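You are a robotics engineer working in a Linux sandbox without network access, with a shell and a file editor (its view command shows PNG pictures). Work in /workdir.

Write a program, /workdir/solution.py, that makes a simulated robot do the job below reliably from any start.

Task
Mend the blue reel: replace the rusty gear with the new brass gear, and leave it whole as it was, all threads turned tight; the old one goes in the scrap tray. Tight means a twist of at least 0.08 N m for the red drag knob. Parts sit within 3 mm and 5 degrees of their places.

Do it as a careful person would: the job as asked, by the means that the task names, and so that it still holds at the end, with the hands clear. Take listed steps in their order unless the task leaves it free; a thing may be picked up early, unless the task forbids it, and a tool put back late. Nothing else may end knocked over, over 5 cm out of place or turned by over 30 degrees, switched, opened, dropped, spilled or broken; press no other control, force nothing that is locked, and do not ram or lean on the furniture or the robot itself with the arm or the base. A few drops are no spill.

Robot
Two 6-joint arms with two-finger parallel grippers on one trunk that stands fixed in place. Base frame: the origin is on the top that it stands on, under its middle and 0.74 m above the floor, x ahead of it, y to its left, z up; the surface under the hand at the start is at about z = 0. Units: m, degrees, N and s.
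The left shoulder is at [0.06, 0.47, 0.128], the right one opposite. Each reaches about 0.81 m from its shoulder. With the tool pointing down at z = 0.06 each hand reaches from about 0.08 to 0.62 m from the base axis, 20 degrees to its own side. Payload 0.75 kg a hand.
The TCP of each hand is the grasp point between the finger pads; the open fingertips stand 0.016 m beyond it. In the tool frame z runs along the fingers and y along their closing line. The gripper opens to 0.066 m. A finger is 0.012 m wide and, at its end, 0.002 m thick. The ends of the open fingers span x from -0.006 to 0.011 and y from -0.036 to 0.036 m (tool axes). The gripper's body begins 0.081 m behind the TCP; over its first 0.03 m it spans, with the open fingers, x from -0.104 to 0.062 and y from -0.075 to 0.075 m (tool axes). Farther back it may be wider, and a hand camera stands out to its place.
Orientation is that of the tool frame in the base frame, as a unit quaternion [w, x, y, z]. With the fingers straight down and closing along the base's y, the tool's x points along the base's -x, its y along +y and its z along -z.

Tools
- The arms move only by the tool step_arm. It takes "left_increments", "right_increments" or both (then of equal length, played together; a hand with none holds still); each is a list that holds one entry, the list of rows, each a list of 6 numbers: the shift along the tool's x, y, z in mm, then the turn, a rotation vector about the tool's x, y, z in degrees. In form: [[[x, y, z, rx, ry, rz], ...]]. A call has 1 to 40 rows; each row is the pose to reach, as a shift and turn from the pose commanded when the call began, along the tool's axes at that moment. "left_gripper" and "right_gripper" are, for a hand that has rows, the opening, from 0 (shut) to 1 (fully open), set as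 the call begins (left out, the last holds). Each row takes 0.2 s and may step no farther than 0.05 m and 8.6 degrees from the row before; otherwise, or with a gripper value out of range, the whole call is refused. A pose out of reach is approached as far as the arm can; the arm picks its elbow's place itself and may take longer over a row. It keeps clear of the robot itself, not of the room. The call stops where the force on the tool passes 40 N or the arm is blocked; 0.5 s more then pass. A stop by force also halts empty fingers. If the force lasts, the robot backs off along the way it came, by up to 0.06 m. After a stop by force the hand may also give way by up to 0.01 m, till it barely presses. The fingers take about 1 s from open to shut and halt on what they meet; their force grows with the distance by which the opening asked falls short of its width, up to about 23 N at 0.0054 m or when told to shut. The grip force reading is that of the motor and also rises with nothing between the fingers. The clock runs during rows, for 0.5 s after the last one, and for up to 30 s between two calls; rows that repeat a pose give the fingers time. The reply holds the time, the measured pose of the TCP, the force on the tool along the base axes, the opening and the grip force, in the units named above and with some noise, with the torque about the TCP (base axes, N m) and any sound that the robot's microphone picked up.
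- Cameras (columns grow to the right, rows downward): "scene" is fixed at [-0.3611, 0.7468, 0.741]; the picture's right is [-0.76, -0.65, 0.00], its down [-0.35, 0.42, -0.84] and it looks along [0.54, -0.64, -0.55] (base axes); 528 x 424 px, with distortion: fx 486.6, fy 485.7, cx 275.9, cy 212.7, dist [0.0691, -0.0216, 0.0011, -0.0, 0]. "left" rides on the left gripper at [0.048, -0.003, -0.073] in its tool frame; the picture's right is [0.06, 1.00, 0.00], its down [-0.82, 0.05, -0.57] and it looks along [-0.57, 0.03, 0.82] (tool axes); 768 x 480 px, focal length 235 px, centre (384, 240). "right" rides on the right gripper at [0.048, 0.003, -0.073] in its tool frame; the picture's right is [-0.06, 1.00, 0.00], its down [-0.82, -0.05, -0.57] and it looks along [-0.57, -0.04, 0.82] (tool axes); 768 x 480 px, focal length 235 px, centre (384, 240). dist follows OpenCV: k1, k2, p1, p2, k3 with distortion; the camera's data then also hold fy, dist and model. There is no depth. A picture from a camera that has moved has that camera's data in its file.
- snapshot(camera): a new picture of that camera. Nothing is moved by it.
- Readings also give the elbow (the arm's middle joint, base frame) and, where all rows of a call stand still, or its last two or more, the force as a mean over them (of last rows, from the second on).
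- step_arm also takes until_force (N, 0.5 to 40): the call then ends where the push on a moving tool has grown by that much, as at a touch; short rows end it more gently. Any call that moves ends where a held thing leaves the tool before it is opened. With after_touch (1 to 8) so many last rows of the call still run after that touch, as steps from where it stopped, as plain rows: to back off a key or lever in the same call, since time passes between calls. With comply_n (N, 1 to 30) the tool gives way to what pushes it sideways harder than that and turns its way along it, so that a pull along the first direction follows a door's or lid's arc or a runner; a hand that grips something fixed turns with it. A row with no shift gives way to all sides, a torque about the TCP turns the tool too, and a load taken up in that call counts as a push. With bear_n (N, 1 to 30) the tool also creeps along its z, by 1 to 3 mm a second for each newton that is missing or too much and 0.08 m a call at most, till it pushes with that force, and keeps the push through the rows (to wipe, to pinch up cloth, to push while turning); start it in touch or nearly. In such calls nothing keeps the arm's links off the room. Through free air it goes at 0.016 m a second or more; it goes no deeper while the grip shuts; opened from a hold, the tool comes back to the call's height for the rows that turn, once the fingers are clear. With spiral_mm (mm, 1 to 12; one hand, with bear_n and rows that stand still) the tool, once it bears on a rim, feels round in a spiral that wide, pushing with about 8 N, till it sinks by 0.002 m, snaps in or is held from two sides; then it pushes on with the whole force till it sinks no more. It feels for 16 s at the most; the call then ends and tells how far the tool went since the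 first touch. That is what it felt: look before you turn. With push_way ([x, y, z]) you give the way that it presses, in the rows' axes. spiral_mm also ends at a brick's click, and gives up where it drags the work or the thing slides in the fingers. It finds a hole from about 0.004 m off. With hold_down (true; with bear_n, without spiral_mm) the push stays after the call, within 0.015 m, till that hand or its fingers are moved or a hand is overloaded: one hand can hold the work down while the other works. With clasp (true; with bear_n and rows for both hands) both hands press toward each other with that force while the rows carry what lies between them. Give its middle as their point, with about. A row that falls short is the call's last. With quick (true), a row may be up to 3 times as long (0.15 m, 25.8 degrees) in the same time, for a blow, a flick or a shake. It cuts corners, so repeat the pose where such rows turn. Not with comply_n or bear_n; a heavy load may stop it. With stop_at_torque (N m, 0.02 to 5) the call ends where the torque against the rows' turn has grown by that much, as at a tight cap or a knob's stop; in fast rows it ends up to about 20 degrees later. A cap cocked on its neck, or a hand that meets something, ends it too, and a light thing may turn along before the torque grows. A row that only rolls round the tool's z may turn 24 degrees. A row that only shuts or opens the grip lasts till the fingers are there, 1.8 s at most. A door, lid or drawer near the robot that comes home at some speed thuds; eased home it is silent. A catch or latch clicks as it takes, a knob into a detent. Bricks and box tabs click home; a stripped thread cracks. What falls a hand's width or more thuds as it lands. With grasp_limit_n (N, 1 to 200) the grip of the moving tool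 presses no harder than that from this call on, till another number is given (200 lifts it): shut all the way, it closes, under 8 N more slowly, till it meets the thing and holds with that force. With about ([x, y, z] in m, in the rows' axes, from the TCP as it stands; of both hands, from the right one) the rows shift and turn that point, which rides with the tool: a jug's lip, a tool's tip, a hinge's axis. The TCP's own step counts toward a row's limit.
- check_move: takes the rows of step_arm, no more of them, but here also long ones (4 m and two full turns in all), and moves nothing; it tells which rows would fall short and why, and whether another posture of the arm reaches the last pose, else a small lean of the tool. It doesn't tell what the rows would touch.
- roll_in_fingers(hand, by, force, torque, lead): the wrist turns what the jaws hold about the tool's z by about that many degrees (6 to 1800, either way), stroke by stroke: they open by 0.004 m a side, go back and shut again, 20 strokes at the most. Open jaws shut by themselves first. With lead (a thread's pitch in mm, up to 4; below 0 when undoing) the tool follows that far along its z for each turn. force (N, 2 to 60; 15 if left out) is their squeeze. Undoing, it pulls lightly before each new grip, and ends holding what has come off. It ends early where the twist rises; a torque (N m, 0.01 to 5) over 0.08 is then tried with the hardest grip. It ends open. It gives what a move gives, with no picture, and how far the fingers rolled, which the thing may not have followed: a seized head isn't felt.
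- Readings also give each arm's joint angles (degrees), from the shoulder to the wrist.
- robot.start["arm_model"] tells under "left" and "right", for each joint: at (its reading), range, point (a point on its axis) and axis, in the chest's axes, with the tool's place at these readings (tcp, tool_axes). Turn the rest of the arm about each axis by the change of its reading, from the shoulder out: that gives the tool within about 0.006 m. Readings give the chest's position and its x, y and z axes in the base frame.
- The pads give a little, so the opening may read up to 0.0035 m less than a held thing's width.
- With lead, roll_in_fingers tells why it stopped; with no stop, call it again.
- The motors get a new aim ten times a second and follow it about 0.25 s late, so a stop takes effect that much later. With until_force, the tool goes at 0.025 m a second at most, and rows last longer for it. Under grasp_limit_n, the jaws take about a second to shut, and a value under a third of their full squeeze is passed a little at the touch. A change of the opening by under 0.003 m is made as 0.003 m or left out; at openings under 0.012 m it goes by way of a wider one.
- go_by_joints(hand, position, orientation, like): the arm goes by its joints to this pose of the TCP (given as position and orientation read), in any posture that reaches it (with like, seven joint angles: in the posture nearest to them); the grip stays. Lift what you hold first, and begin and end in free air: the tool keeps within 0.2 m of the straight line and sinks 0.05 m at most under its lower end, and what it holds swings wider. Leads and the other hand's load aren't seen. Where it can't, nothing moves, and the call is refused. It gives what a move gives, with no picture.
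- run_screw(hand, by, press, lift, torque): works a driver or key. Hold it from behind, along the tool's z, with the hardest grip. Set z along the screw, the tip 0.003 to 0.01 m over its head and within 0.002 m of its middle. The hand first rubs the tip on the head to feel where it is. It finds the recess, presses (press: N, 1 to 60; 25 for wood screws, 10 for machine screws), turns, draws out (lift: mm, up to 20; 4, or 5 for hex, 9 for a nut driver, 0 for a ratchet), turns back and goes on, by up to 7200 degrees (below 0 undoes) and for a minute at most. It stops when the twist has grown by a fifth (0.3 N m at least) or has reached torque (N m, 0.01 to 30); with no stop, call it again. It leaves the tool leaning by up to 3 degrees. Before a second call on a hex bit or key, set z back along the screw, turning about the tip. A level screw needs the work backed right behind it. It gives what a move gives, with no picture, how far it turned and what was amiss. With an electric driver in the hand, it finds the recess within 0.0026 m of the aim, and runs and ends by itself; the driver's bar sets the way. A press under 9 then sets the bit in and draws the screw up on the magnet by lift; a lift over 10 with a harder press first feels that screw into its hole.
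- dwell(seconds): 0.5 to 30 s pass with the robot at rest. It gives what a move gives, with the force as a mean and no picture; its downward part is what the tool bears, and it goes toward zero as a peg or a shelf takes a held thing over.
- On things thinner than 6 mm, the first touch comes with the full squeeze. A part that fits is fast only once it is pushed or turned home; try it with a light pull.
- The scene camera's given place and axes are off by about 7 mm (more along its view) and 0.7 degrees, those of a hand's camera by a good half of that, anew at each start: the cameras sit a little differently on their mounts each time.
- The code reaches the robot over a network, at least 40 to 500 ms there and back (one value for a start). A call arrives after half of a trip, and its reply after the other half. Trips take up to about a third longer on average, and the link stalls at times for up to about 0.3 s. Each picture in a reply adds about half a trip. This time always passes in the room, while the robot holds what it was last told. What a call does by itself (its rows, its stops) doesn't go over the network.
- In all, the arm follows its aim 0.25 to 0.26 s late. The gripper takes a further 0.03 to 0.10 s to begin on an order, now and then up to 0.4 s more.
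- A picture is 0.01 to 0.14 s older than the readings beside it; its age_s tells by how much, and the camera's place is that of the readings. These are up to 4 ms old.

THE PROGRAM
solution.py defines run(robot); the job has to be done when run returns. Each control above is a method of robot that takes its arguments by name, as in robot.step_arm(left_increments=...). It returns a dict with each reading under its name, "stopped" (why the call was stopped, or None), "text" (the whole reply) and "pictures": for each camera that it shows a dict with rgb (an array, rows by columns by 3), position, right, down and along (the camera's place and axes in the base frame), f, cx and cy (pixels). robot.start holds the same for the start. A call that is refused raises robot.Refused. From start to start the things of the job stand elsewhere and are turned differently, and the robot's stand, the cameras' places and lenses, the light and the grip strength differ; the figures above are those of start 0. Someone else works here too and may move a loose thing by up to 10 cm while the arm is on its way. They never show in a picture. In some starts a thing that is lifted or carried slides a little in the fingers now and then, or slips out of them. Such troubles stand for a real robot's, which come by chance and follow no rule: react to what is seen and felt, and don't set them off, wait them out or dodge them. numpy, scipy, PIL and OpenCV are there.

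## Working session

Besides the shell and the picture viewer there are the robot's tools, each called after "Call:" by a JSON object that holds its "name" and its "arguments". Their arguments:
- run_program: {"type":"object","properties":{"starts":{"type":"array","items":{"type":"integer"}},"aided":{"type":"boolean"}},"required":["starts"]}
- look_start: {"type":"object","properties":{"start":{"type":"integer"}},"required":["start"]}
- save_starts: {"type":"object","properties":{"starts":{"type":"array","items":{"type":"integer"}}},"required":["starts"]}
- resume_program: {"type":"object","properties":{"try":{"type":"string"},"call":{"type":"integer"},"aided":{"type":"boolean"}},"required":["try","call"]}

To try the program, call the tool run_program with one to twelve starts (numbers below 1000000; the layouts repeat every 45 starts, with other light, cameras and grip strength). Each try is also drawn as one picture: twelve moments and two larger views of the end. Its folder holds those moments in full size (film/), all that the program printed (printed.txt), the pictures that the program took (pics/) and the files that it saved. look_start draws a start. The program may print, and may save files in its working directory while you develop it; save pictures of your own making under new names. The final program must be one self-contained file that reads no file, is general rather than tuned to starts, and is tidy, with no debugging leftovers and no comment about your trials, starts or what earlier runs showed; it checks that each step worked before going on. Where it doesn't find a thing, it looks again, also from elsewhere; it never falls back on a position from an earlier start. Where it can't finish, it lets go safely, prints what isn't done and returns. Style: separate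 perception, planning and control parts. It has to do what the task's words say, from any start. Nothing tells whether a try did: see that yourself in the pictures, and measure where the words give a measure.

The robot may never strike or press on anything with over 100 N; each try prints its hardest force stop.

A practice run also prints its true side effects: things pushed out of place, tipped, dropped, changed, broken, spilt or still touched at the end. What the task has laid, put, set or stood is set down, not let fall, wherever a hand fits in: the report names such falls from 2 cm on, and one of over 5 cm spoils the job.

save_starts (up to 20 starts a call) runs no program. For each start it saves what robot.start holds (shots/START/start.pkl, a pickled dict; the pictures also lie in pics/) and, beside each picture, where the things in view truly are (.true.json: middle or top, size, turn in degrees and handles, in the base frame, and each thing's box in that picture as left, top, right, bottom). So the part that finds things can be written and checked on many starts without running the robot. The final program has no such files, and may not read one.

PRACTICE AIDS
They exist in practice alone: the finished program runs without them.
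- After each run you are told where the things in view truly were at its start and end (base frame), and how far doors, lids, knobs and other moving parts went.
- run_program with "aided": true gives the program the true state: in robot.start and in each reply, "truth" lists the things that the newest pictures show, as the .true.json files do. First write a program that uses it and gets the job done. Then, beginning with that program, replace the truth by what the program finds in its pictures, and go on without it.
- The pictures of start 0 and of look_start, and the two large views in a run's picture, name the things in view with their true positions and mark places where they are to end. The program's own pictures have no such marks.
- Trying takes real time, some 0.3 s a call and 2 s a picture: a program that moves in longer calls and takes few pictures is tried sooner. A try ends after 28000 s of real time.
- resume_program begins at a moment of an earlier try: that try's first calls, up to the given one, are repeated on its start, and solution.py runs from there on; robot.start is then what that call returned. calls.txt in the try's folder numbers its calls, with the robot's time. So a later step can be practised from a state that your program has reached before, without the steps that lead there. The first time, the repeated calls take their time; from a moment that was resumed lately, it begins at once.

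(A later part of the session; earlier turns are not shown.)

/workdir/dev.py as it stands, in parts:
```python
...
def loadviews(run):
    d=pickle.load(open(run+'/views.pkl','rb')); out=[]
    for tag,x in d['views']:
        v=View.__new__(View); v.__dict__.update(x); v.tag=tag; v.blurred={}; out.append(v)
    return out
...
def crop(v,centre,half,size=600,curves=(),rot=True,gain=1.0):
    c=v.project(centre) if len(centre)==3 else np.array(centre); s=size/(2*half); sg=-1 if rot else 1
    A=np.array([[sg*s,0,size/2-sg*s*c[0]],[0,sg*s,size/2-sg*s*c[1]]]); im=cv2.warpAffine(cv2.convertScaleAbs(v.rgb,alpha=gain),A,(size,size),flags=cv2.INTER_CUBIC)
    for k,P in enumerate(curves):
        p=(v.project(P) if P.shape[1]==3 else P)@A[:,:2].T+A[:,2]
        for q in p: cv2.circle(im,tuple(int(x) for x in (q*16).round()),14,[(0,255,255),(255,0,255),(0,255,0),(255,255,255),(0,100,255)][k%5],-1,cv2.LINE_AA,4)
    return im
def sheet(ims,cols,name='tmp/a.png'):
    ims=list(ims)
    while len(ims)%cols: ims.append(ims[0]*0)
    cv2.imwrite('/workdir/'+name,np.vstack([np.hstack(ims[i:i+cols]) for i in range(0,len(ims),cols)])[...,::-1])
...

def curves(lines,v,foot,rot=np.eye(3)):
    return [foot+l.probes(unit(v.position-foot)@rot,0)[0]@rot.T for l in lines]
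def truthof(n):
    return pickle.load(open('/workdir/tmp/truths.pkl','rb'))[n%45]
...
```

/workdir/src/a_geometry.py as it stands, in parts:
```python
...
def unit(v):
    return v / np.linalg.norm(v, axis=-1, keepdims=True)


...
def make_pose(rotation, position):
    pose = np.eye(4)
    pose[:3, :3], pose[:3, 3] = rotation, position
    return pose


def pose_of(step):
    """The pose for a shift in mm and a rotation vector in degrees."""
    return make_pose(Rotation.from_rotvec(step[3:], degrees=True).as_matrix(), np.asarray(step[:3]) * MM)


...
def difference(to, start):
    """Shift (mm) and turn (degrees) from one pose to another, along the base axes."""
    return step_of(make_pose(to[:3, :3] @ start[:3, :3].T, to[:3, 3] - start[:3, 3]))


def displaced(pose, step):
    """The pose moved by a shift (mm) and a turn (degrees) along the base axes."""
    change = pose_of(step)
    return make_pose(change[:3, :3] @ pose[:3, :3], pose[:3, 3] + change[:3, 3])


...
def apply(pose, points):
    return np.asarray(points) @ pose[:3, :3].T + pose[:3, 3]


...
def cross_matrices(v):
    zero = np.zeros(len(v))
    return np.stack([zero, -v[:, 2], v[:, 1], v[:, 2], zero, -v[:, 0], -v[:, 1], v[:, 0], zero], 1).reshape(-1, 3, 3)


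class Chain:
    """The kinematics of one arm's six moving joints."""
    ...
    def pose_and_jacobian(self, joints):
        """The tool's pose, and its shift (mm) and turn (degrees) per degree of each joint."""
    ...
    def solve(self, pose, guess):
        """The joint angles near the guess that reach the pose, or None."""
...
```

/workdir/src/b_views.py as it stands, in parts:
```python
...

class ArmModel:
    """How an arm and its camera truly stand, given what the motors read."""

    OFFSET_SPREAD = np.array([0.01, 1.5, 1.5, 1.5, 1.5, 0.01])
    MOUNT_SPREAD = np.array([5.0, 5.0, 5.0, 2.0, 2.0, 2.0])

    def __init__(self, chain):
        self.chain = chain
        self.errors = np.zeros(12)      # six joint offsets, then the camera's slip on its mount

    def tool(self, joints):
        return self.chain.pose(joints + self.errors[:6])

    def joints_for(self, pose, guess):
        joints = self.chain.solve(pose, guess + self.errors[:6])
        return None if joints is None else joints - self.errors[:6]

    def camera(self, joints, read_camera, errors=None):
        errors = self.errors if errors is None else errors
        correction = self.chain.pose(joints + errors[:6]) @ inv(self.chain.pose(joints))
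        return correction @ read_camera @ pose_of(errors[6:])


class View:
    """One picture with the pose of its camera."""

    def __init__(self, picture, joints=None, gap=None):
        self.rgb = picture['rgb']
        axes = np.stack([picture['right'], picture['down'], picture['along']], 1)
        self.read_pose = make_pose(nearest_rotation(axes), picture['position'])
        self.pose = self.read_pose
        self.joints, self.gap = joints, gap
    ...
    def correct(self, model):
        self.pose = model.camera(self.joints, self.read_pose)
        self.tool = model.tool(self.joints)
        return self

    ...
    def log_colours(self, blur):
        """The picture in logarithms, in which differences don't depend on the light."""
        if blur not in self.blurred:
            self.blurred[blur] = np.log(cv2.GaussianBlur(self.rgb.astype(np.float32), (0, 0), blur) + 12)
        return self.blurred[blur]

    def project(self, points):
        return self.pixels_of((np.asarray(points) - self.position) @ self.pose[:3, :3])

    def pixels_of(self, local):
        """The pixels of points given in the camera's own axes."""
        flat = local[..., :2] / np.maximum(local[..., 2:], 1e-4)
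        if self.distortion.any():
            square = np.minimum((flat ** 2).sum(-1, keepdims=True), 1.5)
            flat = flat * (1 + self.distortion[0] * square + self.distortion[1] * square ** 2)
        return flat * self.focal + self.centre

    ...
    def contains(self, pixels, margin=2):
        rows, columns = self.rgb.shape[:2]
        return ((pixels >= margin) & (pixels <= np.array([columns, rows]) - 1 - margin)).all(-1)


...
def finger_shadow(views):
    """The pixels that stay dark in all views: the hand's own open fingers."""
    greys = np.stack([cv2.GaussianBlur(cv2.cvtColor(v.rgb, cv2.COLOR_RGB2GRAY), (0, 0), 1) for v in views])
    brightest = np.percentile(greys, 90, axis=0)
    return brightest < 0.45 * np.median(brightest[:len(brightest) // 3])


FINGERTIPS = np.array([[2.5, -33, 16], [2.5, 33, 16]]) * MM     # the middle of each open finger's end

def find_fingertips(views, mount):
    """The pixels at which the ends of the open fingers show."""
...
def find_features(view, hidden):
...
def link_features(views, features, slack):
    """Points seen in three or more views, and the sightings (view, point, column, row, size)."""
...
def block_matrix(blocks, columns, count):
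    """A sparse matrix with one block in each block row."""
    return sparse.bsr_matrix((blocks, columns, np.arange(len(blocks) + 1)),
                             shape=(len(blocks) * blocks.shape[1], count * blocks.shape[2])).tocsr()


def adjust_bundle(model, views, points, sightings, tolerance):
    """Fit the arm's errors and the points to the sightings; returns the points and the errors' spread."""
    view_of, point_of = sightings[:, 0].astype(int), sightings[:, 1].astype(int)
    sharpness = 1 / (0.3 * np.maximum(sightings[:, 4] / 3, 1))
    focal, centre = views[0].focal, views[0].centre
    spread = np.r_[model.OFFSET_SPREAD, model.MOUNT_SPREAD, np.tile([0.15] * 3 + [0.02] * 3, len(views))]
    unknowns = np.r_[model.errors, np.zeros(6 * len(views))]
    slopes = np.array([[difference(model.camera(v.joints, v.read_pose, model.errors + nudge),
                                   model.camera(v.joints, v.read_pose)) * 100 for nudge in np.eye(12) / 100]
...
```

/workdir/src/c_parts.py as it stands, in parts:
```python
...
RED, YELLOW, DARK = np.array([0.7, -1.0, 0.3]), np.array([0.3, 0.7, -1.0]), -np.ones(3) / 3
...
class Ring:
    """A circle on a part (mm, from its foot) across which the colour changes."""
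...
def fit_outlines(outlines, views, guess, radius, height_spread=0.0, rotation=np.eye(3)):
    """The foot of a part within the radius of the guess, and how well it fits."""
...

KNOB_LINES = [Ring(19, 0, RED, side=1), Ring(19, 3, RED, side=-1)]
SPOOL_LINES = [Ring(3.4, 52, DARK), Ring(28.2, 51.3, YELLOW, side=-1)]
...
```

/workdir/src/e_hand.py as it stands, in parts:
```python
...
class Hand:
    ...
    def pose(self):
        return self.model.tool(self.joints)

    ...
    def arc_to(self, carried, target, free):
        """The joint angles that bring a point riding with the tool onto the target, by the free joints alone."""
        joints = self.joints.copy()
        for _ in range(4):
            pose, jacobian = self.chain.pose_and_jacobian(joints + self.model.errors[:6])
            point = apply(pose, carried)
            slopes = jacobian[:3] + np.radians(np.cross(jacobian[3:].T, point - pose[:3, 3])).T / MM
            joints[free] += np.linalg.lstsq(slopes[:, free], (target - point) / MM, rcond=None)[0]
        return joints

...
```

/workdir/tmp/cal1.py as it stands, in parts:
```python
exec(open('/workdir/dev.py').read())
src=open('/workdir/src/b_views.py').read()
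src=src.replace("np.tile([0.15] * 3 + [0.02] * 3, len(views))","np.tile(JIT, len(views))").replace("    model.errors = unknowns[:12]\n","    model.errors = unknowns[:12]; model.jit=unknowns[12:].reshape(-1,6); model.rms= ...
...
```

```bash
cd /workdir && python - <<'E'
s=open('src/b_views.py').read()
i=s.index('class ArmModel:'); j=s.index('class View:')
s=s[:i]+'''class ArmModel:
    """How an arm and its camera truly stand, given what the motors read."""

    # How large the errors usually are: the camera's slip on its mount (mm, degrees), the joints' offsets.
    USUAL_ERRORS = np.array([2.5, 2.5, 3.5, 0.35, 0.35, 0.35, 0.01, 2.0, 2.0, 2.5, 2.5, 2.5])

    def __init__(self, chain):
        self.chain = chain
        self.errors = np.zeros(len(self.USUAL_ERRORS))

    @property
    def offsets(self):
        return self.errors[6:12]

    def tool(self, joints):
        return self.chain.pose(joints + self.offsets)

    def joints_for(self, pose, guess):
        joints = self.chain.solve(pose, guess + self.offsets)
        return None if joints is None else joints - self.offsets

    def mount(self, view, errors):
        """The camera's pose in the tool frame."""
        return inv(self.chain.pose(view.joints)) @ view.read_pose @ pose_of(errors[:6])

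    def camera(self, view, errors):
        return self.chain.pose(view.joints + errors[6:12]) @ self.mount(view, errors)


'''+s[j:]
s=s.replace("self.pose = model.camera(self.joints, self.read_pose)","self.pose = model.camera(self, model.errors)")
s=s.replace("np.array([[2.5, -33, 16], [2.5, 33, 16]])","np.array([[3, -33, 16], [3, 33, 16]])")
i=s.index('def adjust_bundle(')
s=s[:i]+'''def adjust_bundle(model, views, points, sightings, fingertips, tolerance):
    """Fit the arm's errors and the points to the sightings; returns the points that fit."""
    view_of, point_of = sightings[:, 0].astype(int), sightings[:, 1].astype(int)
    sharpness = 1 / (0.3 * np.maximum(sightings[:, 4] / 3, 1))
    focal, centre = views[0].focal, views[0].centre
    count = len(model.errors)
    spread = np.r_[model.USUAL_ERRORS, np.tile(JIT, len(views))]
    unknowns = np.r_[model.errors, np.zeros(6 * len(views))]

    def fingertip_miss(errors):
        return (views[0].pixels_of(apply(inv(model.mount(views[0], errors)), FINGERTIPS)) - fingertips).ravel() / TIPSIG

    nudged = model.errors + np.eye(count) / 100
    slopes = [[difference(model.camera(v, errors), model.camera(v, model.errors)) * 100 for errors in nudged]
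              for v in views]
    to_poses = sparse.hstack([sparse.csr_matrix(np.transpose(slopes, (0, 2, 1)).reshape(-1, count)),
                              sparse.identity(6 * len(views))]).tocsr()
    to_tips = np.zeros((4, len(unknowns)))
    to_tips[:, :count] = np.transpose([(fingertip_miss(errors) - fingertip_miss(model.errors)) * 100 for errors in nudged])
    for round_ in range(16):
        poses = np.array([displaced(model.camera(v, unknowns[:count]), jitter)
                          for v, jitter in zip(views, unknowns[count:].reshape(-1, 6))])[view_of]
        arm = points[point_of] - poses[:, :3, 3]
        local = np.einsum('nji,nj->ni', poses[:, :3, :3], arm)
        depth = np.maximum(local[:, 2:], 0.01)
        miss = local[:, :2] / depth * focal + centre - sightings[:, 2:4]
        scale = max(0.5, tolerance * 0.65 ** round_)
        weight = sharpness / np.sqrt(1 + (miss ** 2).sum(1) / scale ** 2)
        slope = np.concatenate([np.broadcast_to(np.eye(2), (len(arm), 2, 2)), (-local[:, :2] / depth)[..., None]], 2)
        by_point = (slope * (focal * weight[:, None] / depth)[..., None]) @ poses[:, :3, :3].transpose(0, 2, 1)
        by_pose = np.concatenate([-by_point * MM, np.radians(by_point @ cross_matrices(arm))], 2)
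        a = block_matrix(by_pose, view_of, len(views)) @ to_poses
        b = block_matrix(by_point, point_of, len(points))
        residual = (miss * weight[:, None]).ravel()
        firmness = np.zeros((len(points), 3, 3))
        np.add.at(firmness, point_of, by_point.transpose(0, 2, 1) @ by_point)
        firmness += np.eye(3) * (100 + 1e-6 * np.trace(firmness, axis1=1, axis2=2))[:, None, None]
        looseness = block_matrix(inv(firmness), np.arange(len(points)), len(points))
        coupling, pull = a.T @ b, b.T @ residual
        normal = (a.T @ a - coupling @ looseness @ coupling.T).toarray() + to_tips.T @ to_tips + np.diag(spread ** -2)
        gradient = (a.T @ residual - coupling @ (looseness @ pull) + to_tips.T @ fingertip_miss(unknowns[:count])
                    + unknowns / spread ** 2)
        change = -np.linalg.solve(normal, gradient)
        unknowns += change
        points = points - (looseness @ (pull + coupling.T @ change)).reshape(-1, 3)
    model.errors = unknowns[:count]
    model.info = dict(jit=unknowns[count:].reshape(-1,6), rms=np.median(np.linalg.norm(miss,axis=1)), tips=fingertip_miss(model.errors), sp=np.sqrt(np.diag(inv(normal)))[:count], cost=np.log(1+(miss**2).sum(1)/.25).mean())
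    return points[np.bincount(point_of, np.linalg.norm(miss, axis=1) < 0.8, len(points)) >= 3]

JIT=[0.15] * 3 + [0.02] * 3
TIPSIG=0.4

def calibrate(model, views):
    """Learn the arm's errors from overlapping views with open fingers; returns the points seen."""
    hidden = cv2.dilate(finger_shadow(views).astype(np.uint8), np.ones((9, 9), np.uint8)) > 0
    features = [find_features(view, hidden) for view in views]
    fingertips = find_fingertips(views, model.mount(views[0], np.zeros(6)))
    for slack in (20, 2):
        points, sightings = link_features([v.correct(model) for v in views], features, slack)
        if len(points) < 20:
            return points
        points = adjust_bundle(model, views, points, sightings, fingertips, slack)
    for view in views:
        view.correct(model)
    return points
'''
open('src/b_views.py','w').write(s)
s=open('src/e_hand.py').read()
s=s.replace("self.model.errors[:6]","self.model.offsets")
open('src/e_hand.py','w').write(s)
s=open('src/c_parts.py').read()
s=s.replace("[Ring(19, 0, RED, side=1), Ring(19, 3, RED, side=-1)]","[Ring(18.8, 1, RED, side=1), Ring(18.8, 5, RED, side=-1)]")
open('src/c_parts.py','w').write(s)
E
cat > tmp/cal2.py <<'E'
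exec(open('/workdir/dev.py').read())
for s in ('right','left'):
  for n in (1,3,5,10,13,15,18,25,36,40,43,44):
    run=f'runs/017_start{n}'; d=pickle.load(open(run+'/views.pkl','rb')); A=loadviews(run)
    V=[v for v in A if v.tag.startswith(s)]; t0=time.time()
    M=ArmModel(Chain(d['start'],s)); pts=calibrate(M,V); I=M.info
    knob=np.r_[truthof(n)['gold spool']['centre'][:2],.159]; N=[v for v in V if 'near' in v.tag]
    f,sc=fit_outlines(KNOB_LINES,N,knob,.02,.002)
    tz=[1e3*(M.tool(v.joints)[2,3]-.016-.178) for v in A if v.tag=='touch' and s=='right']
    print(n,M.errors.round(1)[[0,1,2,3,4,5,7,8,9,10,11]],len(pts),'med %.2f'%I['rms'],'jit %.2f'%I['jit'][:,:3].std(),'tips %.1f'%np.abs(I['tips']).max(),'tab %.1f'%(1e3*np.median(pts[np.abs(pts[:,2])<.01,2])),((f-knob)*1e3).round(1),np.round(tz,1),'%.0fs'%(time.time()-t0))
  print(I['sp'].round(2))
E
python tmp/cal2.py
```

```text
1 [ 1.  -3.8 -4.5  0.5  0.   0.  -0.3 -0.   0.1  1.4 -3.1] 231 med 0.28 jit 0.10 tips 1.3 tab 3.5 [-4.6  1.6 -0. ] [-0.1] 4s
3 [ 3.6  4.1  3.9  0.1 -0.3  0.7 -0.1  0.3 -3.5 -0.4 -3.2] 214 med 0.23 jit 0.08 tips 2.1 tab 2.5 [ 9.2 -4.1  4.3] [2.5] 3s
5 [ 0.9 -1.8 -3.3  0.1  0.1  0.1 -0.  -0.2  1.  -0.5  0.9] 184 med 0.28 jit 0.08 tips 1.7 tab 1.5 [0.6 2.  1.5] [0.1] 3s
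10 [-1.9 -1.8 -8.5 -0.1 -0.1  0.1  0.1 -0.3  1.   1.3 -2.8] 198 med 0.27 jit 0.09 tips 3.4 tab 3.9 [-5.5  1.8  1.9] [0.4] 3s
13 [-1.1  3.8 10.2  0.2 -0.1  0.3 -0.5 -0.1 -0.1 -1.7  3.3] 216 med 0.23 jit 0.08 tips 2.3 tab 3.3 [7.  1.  3.8] [2.1] 3s
15 [-3.7  3.1 -2.5  0.3  0.4  0.2 -0.  -0.4  0.1 -1.5 -1.9] 245 med 0.22 jit 0.12 tips 3.8 tab 2.6 [5.7 0.4 4.1] [2.] 3s
18 [ 0.6  3.7 -0.   0.4 -0.  -0.1  0.5  0.1  1.7 -1.  -2.5] 132 med 0.27 jit 0.08 tips 1.4 tab 3.1 [-0.9  2.6  1.6] [-1.4] 4s
25 [ 0.9  1.2 -0.8  0.4  0.  -0.4 -0.   0.4  0.9 -2.1  1. ] 104 med 0.27 jit 0.08 tips 2.1 tab 4.6 [3.3 0.4 1.4] [-1.] 4s
36 [ 1.1 -0.7 -9.6  0.2 -0.1 -0.3  0.5 -0.   4.3  0.5  2.9] 139 med 0.26 jit 0.07 tips 1.6 tab 1.6 [-11.5   5.8  -0.6] [-2.] 4s
40 [-1.3 -0.5  0.6  0.6 -0.1 -0.2  0.2 -0.3  0.2 -0.9 -2.1] 192 med 0.23 jit 0.06 tips 1.0 tab 1.2 [4.9 1.2 3. ] [0.9] 3s
43 [ 0.   1.1 -1.5 -0.1 -0.3  0.1 -0.1  0.2  4.3 -0.7 -5.7] 217 med 0.28 jit 0.08 tips 2.5 tab 2.1 [-8.   8.1 -1.3] [-3.1] 4s
44 [  2.6  -3.6 -13.8  -0.2  -0.1   0.2  -0.3   0.1  -1.3  -1.6   3.4] 278 med 0.27 jit 0.10 tips 1.4 tab 3.6 [ 8.3 -2.   1. ] [1.2] 4s
[0.22 0.12 0.18 0.02 0.12 0.17 0.01 0.07 0.09 0.03 0.08 0.21]
1 [-2.8  3.4 -2.5  0.3 -0.2  0.1  0.   0.5 -3.5  0.3 -0.9] 66 med 0.26 jit 0.09 tips 1.2 tab 0.8 [5.9 6.  5. ] [] 2s
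3 [-2.4  2.8 -0.2 -0.   0.4  0.  -0.3  0.   1.8  0.1  1.6] 50 med 0.25 jit 0.07 tips 1.6 tab 3.9 [-6.3 -0.5  5.2] [] 2s
5 [-0.5  2.9  2.6 -0.4 -0.1  0.1  0.3  0.9  0.9  0.2  0.5] 125 med 0.22 jit 0.07 tips 2.0 tab -3.7 [-6.9  2.   0.6] [] 2s
10 [-0.5  1.7  4.3 -0.1 -0.2 -0.5 -0.2  0.2 -3.   1.4 -1.1] 90 med 0.25 jit 0.10 tips 3.2 tab 3.5 [2.8 5.4 4.6] [] 2s
13 [ 5.6  0.  -0.7  0.  -0.1 -0.4  0.5 -0.1 -1.4 -0.9  1. ] 59 med 0.27 jit 0.05 tips 2.0 tab -0.6 [6.5 3.1 2.1] [] 2s
15 [-0.3  2.3 -1.  -0.  -0.3 -0.1 -0.1  0.1  4.3  0.7 -0.9] 75 med 0.23 jit 0.08 tips 1.7 tab -1.9 [-15.7  -6.1  -0.4] [] 2s
18 [-0.4 -3.2 -4.1 -0.4 -0.1  0.2 -0.9 -0.2 -1.3  0.3 -2.9] 27 med 0.34 jit 0.07 tips 1.3 tab 8.6 [4.4 3.5 6.2] [] 2s
25 [-0.2  1.4  2.6 -0.   0.  -0.1 -0.1 -0.  -0.2  1.8 -5.5] 79 med 0.24 jit 0.06 tips 1.6 tab 4.2 [-3.8  0.3  2.2] [] 2s
36 [-3.5 -4.  -0.5 -0.5 -0.2  0.4  0.3 -0.6 -1.3 -0.3 -0.6] 38 med 0.26 jit 0.05 tips 1.3 tab 6.4 [8.4 1.3 3.9] [] 2s
40 [-3.6  5.4 -8.6 -0.1 -0.1  0.2 -0.2  0.9 -0.9  1.6 -1.7] 53 med 0.28 jit 0.07 tips 1.4 tab -0.1 [-8.1  3.6  1.9] [] 2s
43 [ 3.  -1.5 -2.4 -0.3 -0.   0.   0.1 -0.1 -0.   0.3 -1.5] 80 med 0.23 jit 0.07 tips 1.7 tab -1.0 [-0.5 -0.2  2.6] [] 2s
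44 [-1.4  1.7 -2.3  0.6 -0.  -0.2  0.2 -0.2 -2.2 -2.4 -0.5] 102 med 0.24 jit 0.07 tips 1.4 tab 1.6 [14.   5.2  4. ] [] 2s
[0.21 0.14 0.26 0.03 0.11 0.16 0.01 0.13 0.15 0.02 0.11 0.19]
```

```bash
cd /workdir && cat > tmp/cal3.py <<'E'
exec(open('/workdir/dev.py').read())
class Flex(ArmModel):
    USUAL_ERRORS=np.r_[ArmModel.USUAL_ERRORS,1,1,1,1]
    def camera(s,view,errors):
        j=view.joints+errors[6:12]; T,J=s.chain.pose_and_jacobian(j)
        com=T[:3,3]-.12*T[:3,2]; Jc=J[:3]+np.radians(np.cross(J[3:].T,com-T[:3,3])).T/MM
        tq=-Jc[2]/np.array([1,7,4,2,2,1])
        j=j+np.r_[0,errors[12:16]*tq[1:5],0]
        return s.chain.pose(j)@s.mount(view,errors)
for s in ('right','left'):
  for n in (1,3,5,10,13,15,18,25,36,40,43,44):
    run=f'runs/017_start{n}'; d=pickle.load(open(run+'/views.pkl','rb')); A=loadviews(run)
    V=[v for v in A if v.tag.startswith(s)]; t0=time.time()
    M=Flex(Chain(d['start'],s)); pts=calibrate(M,V); I=M.info
    knob=np.r_[truthof(n)['gold spool']['centre'][:2],.159]; N=[v for v in V if 'near' in v.tag]
    f,sc=fit_outlines(KNOB_LINES,N,knob,.02,.002)
    print(n,M.errors.round(1)[7:],len(pts),'med %.2f'%I['rms'],'jit %.2f'%I['jit'][:,:3].std(),'tips %.1f'%np.abs(I['tips']).max(),'tab %.1f'%(1e3*np.median(pts[np.abs(pts[:,2])<.01,2])),((f-knob)*1e3).round(1))
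  print(I['sp'].round(2))
E
python tmp/cal3.py
```

```text
1 [-0.3  0.   0.1  1.4 -3.1  0.  -0.   0.1  0.1] 230 med 0.28 jit 0.10 tips 0.9 tab 3.2 [-4.6  1.6 -0.3]
3 [-0.1 -0.  -3.5 -0.4 -3.2  0.   0.2  0.  -0.1] 213 med 0.23 jit 0.09 tips 1.8 tab 1.7 [ 9.4 -4.1  3.8]
5 [ 0.  -0.2  1.  -0.5  0.9  0.  -0.1  0.1  0.2] 187 med 0.28 jit 0.08 tips 1.0 tab 0.7 [0.7 2.1 1.3]
10 [ 0.  -1.   1.   1.3 -2.8 -0.   0.5  0.2 -0.2] 197 med 0.27 jit 0.08 tips 2.8 tab 3.6 [-5.4  1.6  2. ]
13 [-0.6  0.5 -0.1 -1.7  3.3 -0.  -0.4  0.1  0.3] 211 med 0.22 jit 0.08 tips 1.9 tab 3.8 [6.9 0.8 4. ]
15 [-0.  -0.9  0.1 -1.4 -1.9  0.1  0.3  0.1 -0.1] 245 med 0.22 jit 0.12 tips 3.7 tab 1.8 [5.8 0.4 3.7]
18 [ 0.1  0.1  1.6 -1.  -2.5  0.2  0.2  0.1 -0.1] 134 med 0.26 jit 0.09 tips 1.3 tab 2.8 [-0.8  2.   1.5]
25 [-0.  -0.5  0.8 -2.1  1.   0.1  0.7 -0.1 -0.5] 106 med 0.27 jit 0.08 tips 2.6 tab 4.2 [3.4 0.4 0.9]
36 [ 0.3 -0.2  4.2  0.3  2.9  0.1  0.3  0.  -0.1] 145 med 0.26 jit 0.06 tips 1.3 tab 0.0 [-11.2   5.5  -1.4]
40 [ 0.2 -0.7  0.2 -0.9 -2.1 -0.   0.3  0.  -0.2] 190 med 0.23 jit 0.06 tips 0.9 tab 1.2 [5.  1.3 3.1]
43 [-0.  -0.1  4.3 -0.6 -5.7  0.   0.2 -0.1 -0.2] 216 med 0.28 jit 0.07 tips 2.7 tab 2.3 [-7.9  8.1 -1.1]
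44 [-0.5  0.9 -1.3 -1.6  3.4  0.1 -0.6  0.2  0.5] 282 med 0.27 jit 0.07 tips 0.5 tab 3.9 [ 8.4 -2.3  0.8]
[0.23 0.13 0.21 0.02 0.12 0.17 0.01 0.1  0.25 0.03 0.08 0.21 0.05 0.17 0.12 0.11]
1 [-0.8  1.1 -3.6  0.3 -0.9  0.6 -0.3  0.4 -0.2] 70 med 0.25 jit 0.07 tips 1.2 tab 2.6 [5.9 6.8 5.9]
3 [-0.6 -1.7  1.8  0.4  1.6  0.2  1.2  0.  -1. ] 49 med 0.25 jit 0.07 tips 1.7 tab 5.9 [-6.3 -0.5  6. ]
5 [-0.  -0.2  0.8  0.2  0.4  0.1  1.  -0.1 -0.6] 122 med 0.22 jit 0.07 tips 1.3 tab -1.8 [-7.   2.4  1.2]
10 [-0.2 -0.8 -3.   1.5 -1.2  0.   0.6  0.  -0.5] 88 med 0.25 jit 0.10 tips 3.5 tab 4.4 [2.9 4.9 5. ]
13 [ 0.7 -0.2 -1.4 -0.8  1.1 -0.  -0.1  0.5 -0.2] 55 med 0.27 jit 0.05 tips 1.8 tab -1.2 [6.6 2.4 1.8]
15 [-0.5  0.4  4.3  0.7 -0.9  0.3 -0.1  0.3 -0.1] 75 med 0.23 jit 0.08 tips 1.6 tab -0.9 [-15.7  -5.6  -0.2]
18 [-0.2 -0.3 -1.2  0.6 -3.  -0.3 -0.5 -0.3  0.1] 30 med 0.28 jit 0.08 tips 1.0 tab 7.6 [4.5 0.9 7.5]
25 [ 0.2 -0.3 -0.2  2.1 -5.5 -0.  -0.1  0.2 -0.1] 80 med 0.24 jit 0.05 tips 1.7 tab 5.0 [-3.8 -0.8  2.9]
36 [ 0.2  0.3 -1.2 -0.3 -0.5  0.1 -0.6  0.1 -0.2] 39 med 0.28 jit 0.05 tips 0.9 tab 5.6 [7.7 1.1 3.5]
40 [-0.8  0.8 -1.   1.3 -1.7  0.1  0.6 -0.5 -0. ] 48 med 0.25 jit 0.06 tips 1.7 tab 1.6 [-8.2  6.   1.7]
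43 [-0.3  0.7 -0.1  0.3 -1.4  0.2 -0.5  0.2  0.3] 79 med 0.23 jit 0.07 tips 1.5 tab -0.5 [-0.5  0.9  2.7]
44 [-0.2 -0.4 -2.2 -2.4 -0.6  0.2  0.3 -0.2 -0.3] 101 med 0.24 jit 0.06 tips 1.3 tab 3.1 [13.9  5.7  4.6]
[0.21 0.14 0.29 0.03 0.11 0.16 0.01 0.23 0.48 0.03 0.12 0.19 0.13 0.32 0.23 0.19]
```

```bash
cd /workdir && cat > tmp/mk.py <<'E'
exec(open('/workdir/dev.py').read())
out={}
for n in (1,3,5,10,13,15,18,25,36,40,43,44):
    run=f'runs/017_start{n}'; d=pickle.load(open(run+'/views.pkl','rb')); A=loadviews(run)
    for s in ('right','left'):
        M=ArmModel(Chain(d['start'],s)); pts=calibrate(M,[v for v in A if v.tag.startswith(s)]); out[n,s]=(M.errors,pts)
pickle.dump(out,open('tmp/cal017.pkl','wb'))
E
python tmp/mk.py; cat >> dev.py <<'E'
def load17(n,s):
    run=f'/workdir/runs/017_start{n}'; d=pickle.load(open(run+'/views.pkl','rb')); A=loadviews(run)
    M=ArmModel(Chain(d['start'],s)); M.errors,pts=pickle.load(open('/workdir/tmp/cal017.pkl','rb'))[n,s]
    return M,[v.correct(M) for v in A if v.tag.startswith((s,'gear' if s=='left' else 'touch'))],pts,d
N17=(1,3,5,10,13,15,18,25,36,40,43,44)
E
cat > tmp/v3.py <<'E'
exec(open('/workdir/dev.py').read())
ims=[]
for n in N17:
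    M,V,pts,d=load17(n,'left'); t=truthof(n)['brass gear']; g=np.array(t['centre']); print(n,g,t['tilt'],t['foot_top_z'])
    G=[v for v in V if v.tag.startswith('gear')]
    for k in (0,2,4): ims.append(crop(G[k],g if k<4 else G[k].tool[:3,3]+.012*G[k].tool[:3,2],60,220,rot=False,gain=1.3))
sheet(ims,9)
import collections
names=collections.defaultdict(list)
for n in range(45):
    for k,v in truthof(n).items():
        if 'centre' in v: names[k].append(v['centre'])
for k,v in names.items(): print(k,len(v),np.min(v,0),np.max(v,0))
E
python tmp/v3.py
```

```text
1 [0.336 0.062 0.006] 0 [0.0, 0.011]
3 [0.229 0.393 0.006] 0 [0.0, 0.011]
5 [0.159 0.289 0.009] 16 [0.0, 0.018]
10 [0.138 0.251 0.01 ] 0 [0.004, 0.015]
13 [0.071 0.332 0.006] 0 [0.0, 0.011]
15 [0.062 0.076 0.006] 0 [0.0, 0.011]
18 [0.085 0.086 0.009] 18 [-0.001, 0.019]
25 [0.342 0.043 0.006] 0 [0.0, 0.011]
36 [0.317 0.316 0.006] 0 [0.0, 0.011]
40 [ 0.308 -0.01   0.006] 0 [0.0, 0.011]
43 [0.128 0.089 0.009] 16 [-0.001, 0.019]
44 [0.246 0.261 0.006] 0 [0.0, 0.011]
brass gear 45 [ 0.048 -0.01   0.006] [0.364 0.393 0.01 ]
gold spool 45 [ 0.155 -0.1    0.133] [0.155 0.    0.133]
red drag knob 45 [ 0.155 -0.1    0.169] [0.155 0.    0.169]
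leaflet 45 [ 0.396 -0.299  0.133] [ 0.471 -0.122  0.133]
blue reel 40 [ 0.168 -0.029  0.091] [0.169 0.021 0.091]
scrap tray 45 [ 0.085 -0.288  0.011] [ 0.163 -0.168  0.011]
reel cradle 37 [ 0.155 -0.05   0.02 ] [0.155 0.    0.02 ]
service mat 16 [0.1   0.19  0.002] [0.152 0.266 0.002]
white bulk line 5 [ 0.68  -0.505  0.038] [ 0.68  -0.505  0.038]
```

View /workdir/tmp/a.png

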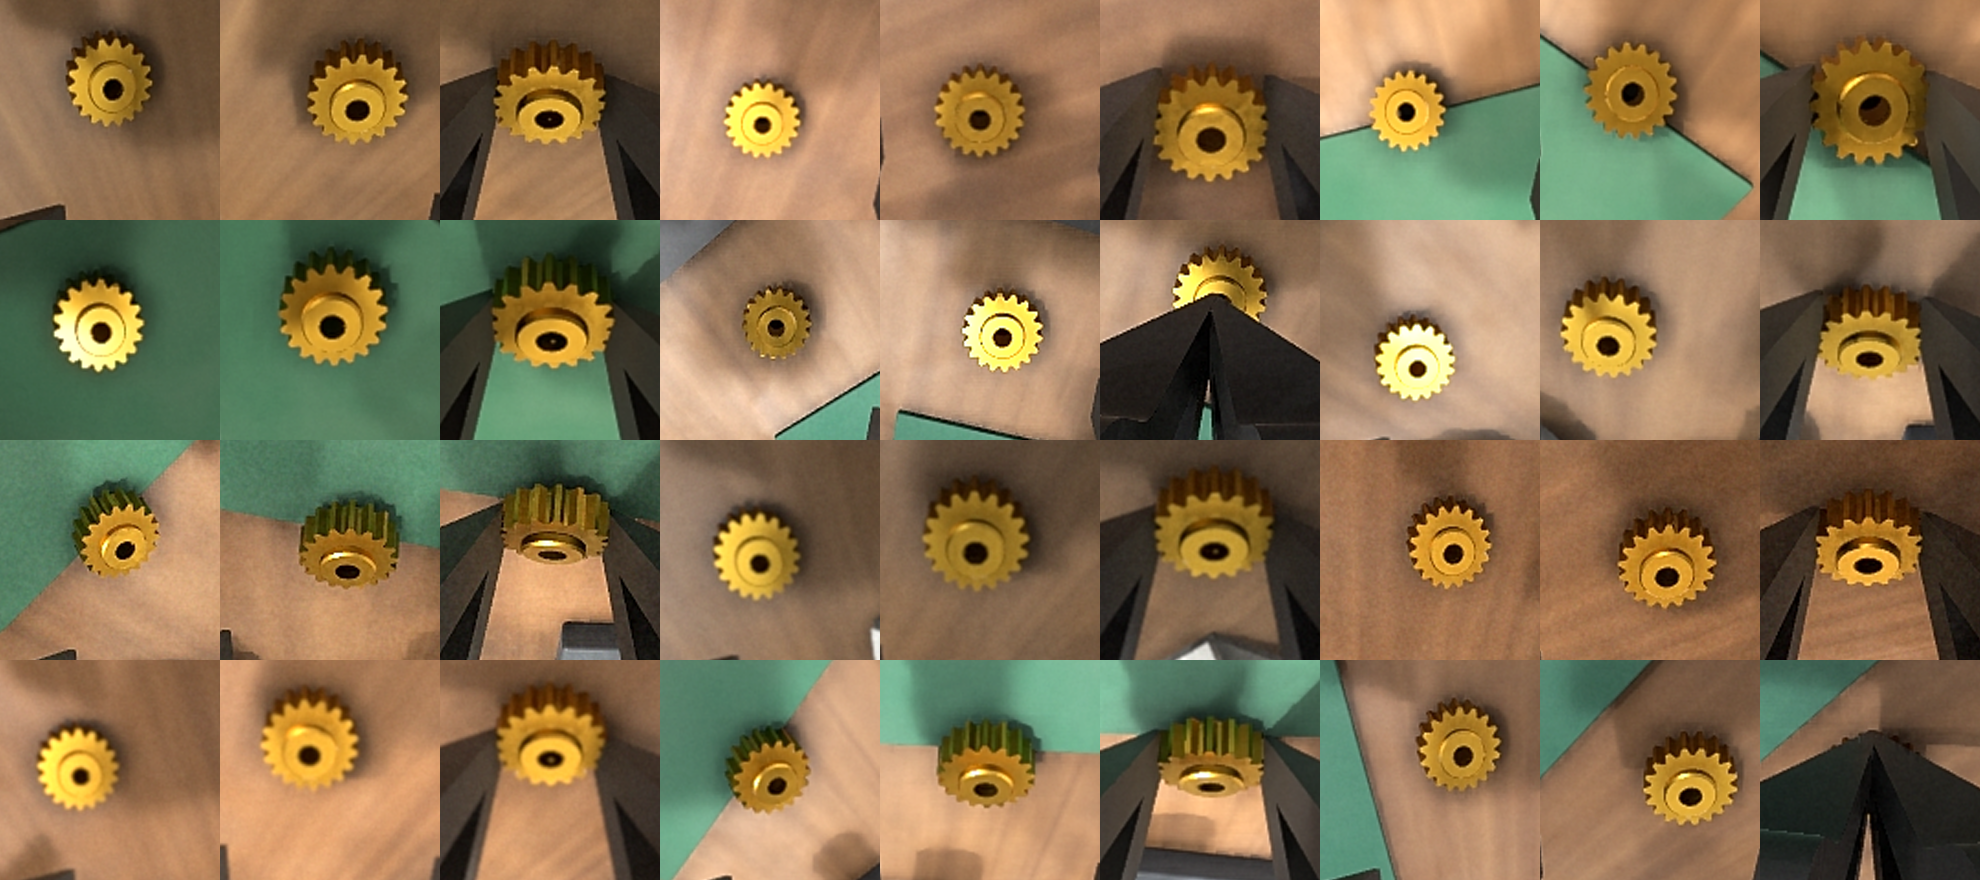

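```bash
cd /workdir && cat > src/c_parts.py <<'E'
# =============================================================================
# Perception: round parts, found by fitting their outlines to pictures
# =============================================================================

RED, YELLOW, DARK = np.array([0.7, -1.0, 0.3]), np.array([0.3, 0.7, -1.0]), -np.ones(3) / 3


@dataclass
class Ring:
    """A circle on a part (mm, from its foot) across which the colour changes."""
    radius: float
    height: float
    cue: object = None      # the tint that is stronger inside than outside; None for any change
    side: int = 0           # +1 or -1 if only the half near to or far from the camera shows
    thin: bool = False      # a line of that tint, not an edge
    ragged: float = 0.0     # how far teeth stand out from the circle
    weight: float = 1.0

    def probes(self, facing, pixel, count):
        """Points inside the outline, and for each of them those outside; facing is the camera's direction."""
        spread = np.radians(75 if self.side else 180 - 180 / count)
        angles = np.arctan2(facing[1], facing[0]) + np.pi * (self.side < 0) + np.linspace(-spread, spread, count)
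        outward = np.c_[np.cos(angles), np.sin(angles), 0 * angles]
        points = (self.radius * outward + self.height * UP) * MM
        across = unit(np.cross(facing, np.cross(UP, outward)))
        across = across * np.sign((across * outward).sum(1, keepdims=True)) * pixel + outward * self.ragged * MM
        if self.thin:
            return points, [points - 1.8 * across, points + 1.8 * across]
        return points - across, [points + across]


@dataclass
class Flanks:
    """The two straight outlines of an upright cylinder (mm)."""
    radius: float
    low: float
    high: float
    cue: object = None
    weight: float = 1.0

    def probes(self, facing, pixel, count):
        outward = unit(np.cross(UP, facing)) * np.repeat([-1, 1], count // 2)[:, None]
        points = (self.radius * outward + np.tile(np.linspace(self.low, self.high, count // 2), 2)[:, None] * UP) * MM
        return points - outward * pixel, [points + outward * pixel]


def outline_scores(outlines, view, feet, rotations, reach, count=36):
    """How well the outlines fit a view, from 0 to 1, for each place of the foot; reach is in pixels."""
    colours = view.log_colours(0.6 * reach)
    offset = view.position - feet.mean(0)
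    pixel = reach * max(offset @ -view.pose[:3, 2], 0.03) / view.focal[0]
    facing = unit(offset) @ rotations.mean(0)

    def colours_at(points):
        pixels = view.project(feet[:, None] + points @ rotations.transpose(0, 2, 1)).astype(np.float32)
        return cv2.remap(colours, pixels, None, cv2.INTER_LINEAR)

    total = 0
    for outline in outlines:
        inside, outsides = outline.probes(facing, pixel, count)
        changes = colours_at(inside) - np.array([colours_at(outside) for outside in outsides])
        change = (np.linalg.norm(changes, axis=-1) / 2 if outline.cue is None else changes @ outline.cue).min(0)
        total += outline.weight * (change / (np.abs(change) + 0.25)).mean(1)
    return total / sum(outline.weight for outline in outlines) * view.contains(view.project(feet), 8)


def disc_grid(radius, step):
    steps = np.arange(-np.ceil(radius / step), np.ceil(radius / step) + 1) * step
    grid = np.stack(np.meshgrid(steps, steps, [0.0]), -1).reshape(-1, 3)
    return grid[np.linalg.norm(grid, axis=1) <= radius]


def search_outlines(outlines, views, centre, radius, witnesses):
    """The place on the level of the centre that fits best in so many of the views, and its score."""
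    best = (-1, centre)
    patch = disc_grid(0.043, 2 * MM)
    patch = patch[np.abs(patch).max(1) < 0.031]
    for middle in centre + disc_grid(radius + 0.03, 0.06):
        scores = [outline_scores(outlines, view, middle + patch, np.eye(3)[None], 1.8, 14)
                  for view in views if view.contains(view.project(middle), -20)]
        if len(scores) >= witnesses:
            scores = np.sort(scores, axis=0)[-witnesses:].mean(0)
            best = max(best, (scores.max(), middle + patch[scores.argmax()]), key=lambda entry: entry[0])
    return best[1], best[0]


def fit_outlines(outlines, views, guess, radius, height_spread=0.0, tilt_spread=0.0):
    """The pose of a part whose foot is within the radius of the guessed pose, and how well it fits."""
    foot, rotation = guess[:3, 3], guess[:3, :3]

    def scores_of(steps, reach):
        tilts = Rotation.from_rotvec(np.c_[steps[:, 3:], 0 * steps[:, 3]], degrees=True).as_matrix()
        feet, rotations = foot + steps[:, :3] @ rotation.T, rotation @ tilts
        return np.mean([outline_scores(outlines, view, feet, rotations, reach) for view in views], 0), feet, rotations

    pixel = min(np.linalg.norm(view.position - foot) for view in views) / views[0].focal[0]
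    grid = np.pad(disc_grid(radius, 1.5 * pixel), ((0, 0), (0, 2)))
    grid = np.concatenate([grid + [0, 0, level * height_spread, 0, 0] for level in ((-1, 0, 1) if height_spread else (0,))])
    best = grid[scores_of(grid, 1.6)[0].argmax()]
    shape = np.diag([1.5 * pixel, 1.5 * pixel, height_spread / 2, tilt_spread, tilt_spread])
    random = np.random.default_rng(0)
    for round_ in range(18 if tilt_spread else 10):
        draws = random.standard_normal((100, 5)) @ shape.T
        steps = best + np.r_[draws, -draws]
        leaders = steps[np.argsort(-scores_of(steps, 1.6 if round_ < 3 else 1.0)[0])[:30]]
        values, axes = np.linalg.eigh((leaders - best).T @ (leaders - best) / len(leaders))
        best, shape = leaders.mean(0), axes * np.sqrt(np.maximum(values, 0)) * 1.15
    score, feet, rotations = scores_of(best[None], 1.0)
    return make_pose(rotations[0], feet[0]), score[0]


def upright(position):
    return make_pose(np.eye(3), position)


def tilt_of(pose):
    return np.degrees(np.arccos(np.clip(pose[2, 2], -1, 1)))


KNOB_LINES = [Ring(18.8, 1, RED, side=1), Ring(18.8, 5, RED, side=-1)]
SPOOL_LINES = [Ring(3.4, 52, DARK), Ring(28.2, 51.3, YELLOW, side=-1)]
BEARING_LINES = [Ring(6.1, 8, RED, thin=True, weight=3), Ring(8.4, 7.5, side=-1)]
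SHAFT_LINES = [Flanks(2.8, -28, -2, weight=2), Ring(2.4, -0.7, side=-1)]
BRASS_LINES = [Ring(3.0, 11, DARK), Ring(10.9, 8, YELLOW, ragged=0.9, weight=1.5)]


E
python - <<'E'
s=open('/workdir/dev.py').read()
s=s.replace("""def curves(lines,v,foot,rot=np.eye(3)):
    return [foot+l.probes(unit(v.position-foot)@rot,0)[0]@rot.T for l in lines]""","""def curves(lines,v,P):
    foot,rot=P[:3,3],P[:3,:3]
    return [foot+l.probes(unit(v.position-foot)@rot,0,36)[0]@rot.T for l in lines]""")
open('/workdir/dev.py','w').write(s)
E
cat > tmp/g1.py <<'E'
exec(open('/workdir/dev.py').read())
ims=[]
for n in N17:
    M,V,pts,d=load17(n,'left'); t=truthof(n)['brass gear']; g=np.array(t['centre'])-[0,0,.0055]
    S=[v for v in V if v.tag.startswith('left')]; t0=time.time()
    p,sc=search_outlines(BRASS_LINES,S,np.array([.2,.2,.003]),.3,2); t1=time.time()
    k,ks=search_outlines(KNOB_LINES,S[:5],np.array([.2,0,.16]),.2,2)
    G=[v for v in V if v.tag=='gear hover']
    P,s2=fit_outlines(BRASS_LINES,G,upright(p),.012,.004,8)
    print(n,'coarse',((p-g)*1e3).round(0),'%.2f %.1fs'%(sc,t1-t0),'fit',((P[:3,3]-g)*1e3).round(1),'tilt %.1f'%tilt_of(P),t['tilt'],'%.2f'%s2,'| knob',k.round(3),'%.2f'%ks)
    for v in G: ims.append(crop(v,P[:3,3]+.008*UP,42,220,curves(BRASS_LINES,v,P),rot=False))
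sheet(ims,9)
E
python tmp/g1.py
```

```text
1 coarse [ 2. 10.  2.] 0.69 1.3s fit [3.  8.1 2.4] tilt 3.3 0 0.54 | knob [ 0.16 -0.05  0.16] 0.57
3 coarse [-1. -3.  2.] 0.67 1.3s fit [-2.  -2.5  5.2] tilt 3.3 0 0.62 | knob [ 0.146 -0.008  0.16 ] 0.51
5 coarse [-7.  1. -0.] 0.75 1.4s fit [-7.   0.4  0.2] tilt 13.9 16 0.70 | knob [ 0.148 -0.048  0.16 ] 0.57
10 coarse [-4.  3. -2.] 0.67 1.2s fit [0.5 4.1 2.2] tilt 14.4 0 0.56 | knob [ 0.154 -0.104  0.16 ] 0.56
13 coarse [3. 0. 2.] 0.60 1.2s fit [4.3 1.  4.5] tilt 5.6 0 0.63 | knob [ 0.162 -0.05   0.16 ] 0.56
15 coarse [-12.   0.   2.] 0.71 1.2s fit [-12.6  -1.6   0.3] tilt 5.4 0 0.49 | knob [ 0.14  -0.056  0.16 ] 0.56
18 coarse [ 5. -2. -0.] 0.66 1.2s fit [4.  1.7 2.4] tilt 13.3 18 0.61 | knob [ 0.154 -0.056  0.16 ] 0.55
25 coarse [-6.  3.  2.] 0.63 1.3s fit [-4.9 -2.6  0.3] tilt 14.5 0 0.53 | knob [ 0.148 -0.054  0.16 ] 0.55
36 coarse [3. 2. 2.] 0.62 1.2s fit [ 7.6  1.5 -0.1] tilt 7.1 0 0.62 | knob [ 0.16  -0.054  0.16 ] 0.56
40 coarse [-10.   6.   2.] 0.60 1.3s fit [-10.2   5.    2.2] tilt 3.3 0 0.52 | knob [ 0.146 -0.048  0.16 ] 0.55
43 coarse [-2. -1. -0.] 0.72 1.2s fit [-0.9  0.2  0.3] tilt 13.8 16 0.58 | knob [ 0.154 -0.054  0.16 ] 0.56
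44 coarse [10.  5.  2.] 0.71 1.2s fit [11.4  4.   1.6] tilt 7.9 0 0.54 | knob [0.168 0.    0.16 ] 0.50
```

View /workdir/tmp/a.png

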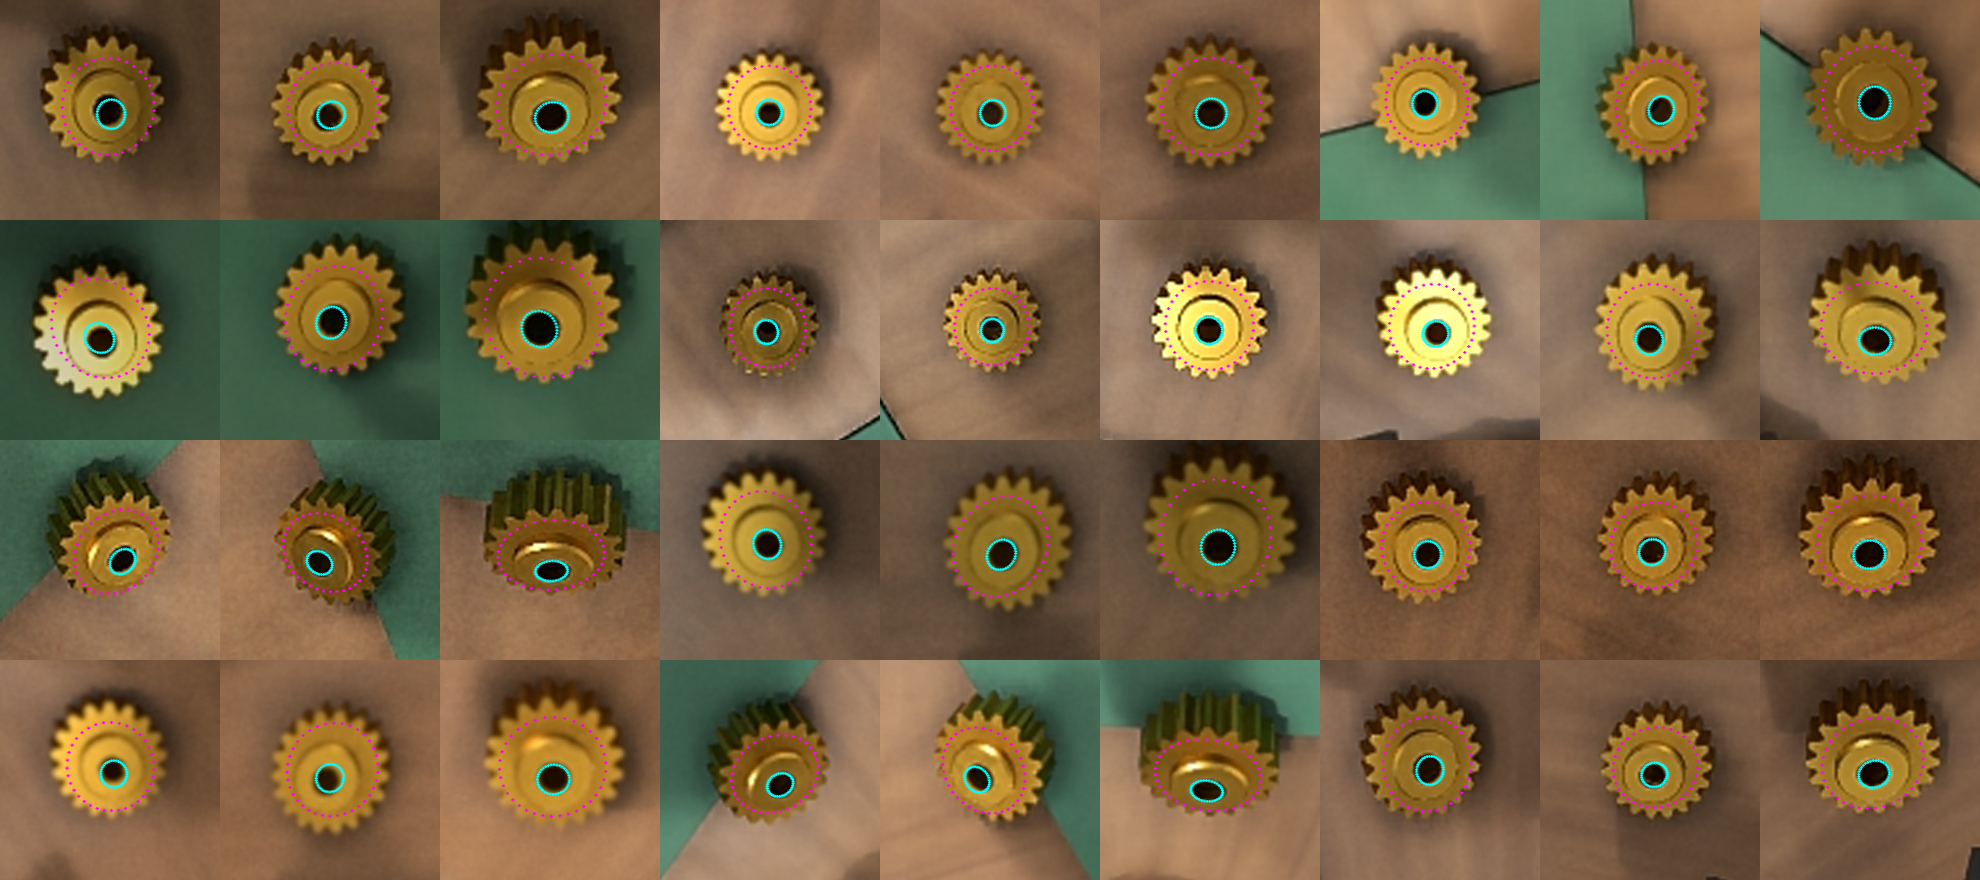

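```bash
cd /workdir && cat > tmp/g2.py <<'E'
exec(open('/workdir/dev.py').read())
D={n:load17(n,'left') for n in N17}
GOLD=np.array([.4,.6,-.5])
var={'gold':[Ring(3.0,11,DARK),Ring(10.9,8,GOLD,ragged=.9,weight=1.5)],
'gold.6':[Ring(2.9,11,DARK),Ring(11.0,8,GOLD,ragged=.6,weight=1.5)],
'none':[Ring(2.9,11,DARK),Ring(10.9,8,None,ragged=.9,weight=1.5)],
'gold7.5':[Ring(2.9,11,DARK),Ring(10.9,7.5,GOLD,ragged=.9,weight=1.5)],
'gold8.5':[Ring(2.9,11,DARK),Ring(10.9,8.5,GOLD,ragged=.9,weight=1.5)],
'gold10.6':[Ring(2.9,11,DARK),Ring(10.6,8,GOLD,ragged=.9,weight=1.5)],
'gold11.2':[Ring(2.9,11,DARK),Ring(11.2,8,GOLD,ragged=.9,weight=1.5)],
}
for k,L in var.items():
    out=[];ss=[]
    for n in N17:
        M,V,pts,d=D[n]; t=truthof(n)['brass gear']; g=np.array(t['centre'])-[0,0,.0055]
        G=[v for v in V if v.tag=='gear hover']
        P,s2=fit_outlines(L,G,upright(g),.018,.004,8); out.append(tilt_of(P)); ss.append(s2)
    print(k,np.round(out,1),'%.3f'%np.mean(ss))
print([truthof(n)['brass gear']['tilt'] for n in N17])
E
python tmp/g2.py
```

```text
gold [ 4.7  5.3 13.3  6.8  6.6  8.3 11.6  8.1 10.5  6.4 13.   7.2] 0.635
gold.6 [ 5.2  5.8 12.6  6.9  7.7  8.5 12.1  8.3  9.7  5.7 13.2  7.5] 0.615
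none [ 4.6  6.9 16.3  7.8  7.4  9.2 10.6  7.2  5.9  5.1 11.5  9.6] 0.644
gold7.5 [ 5.9  5.8 13.3  7.9  6.7  9.1  9.5  8.7 10.8  6.8 11.3  9.4] 0.639
gold8.5 [ 5.4  5.5 13.4  7.2  6.6  8.2 12.3  8.2  9.8  5.4 13.5  7.4] 0.637
gold10.6 [ 7.1  6.3 12.8  8.9  6.4 10.1  9.7 10.4 12.7  8.5 10.8 10.3] 0.609
gold11.2 [ 4.4  4.4 13.5  6.2  5.8  7.  13.   7.4  8.5  4.8 14.   6.4] 0.663
[0, 0, 16, 0, 0, 0, 18, 0, 0, 0, 16, 0]
```

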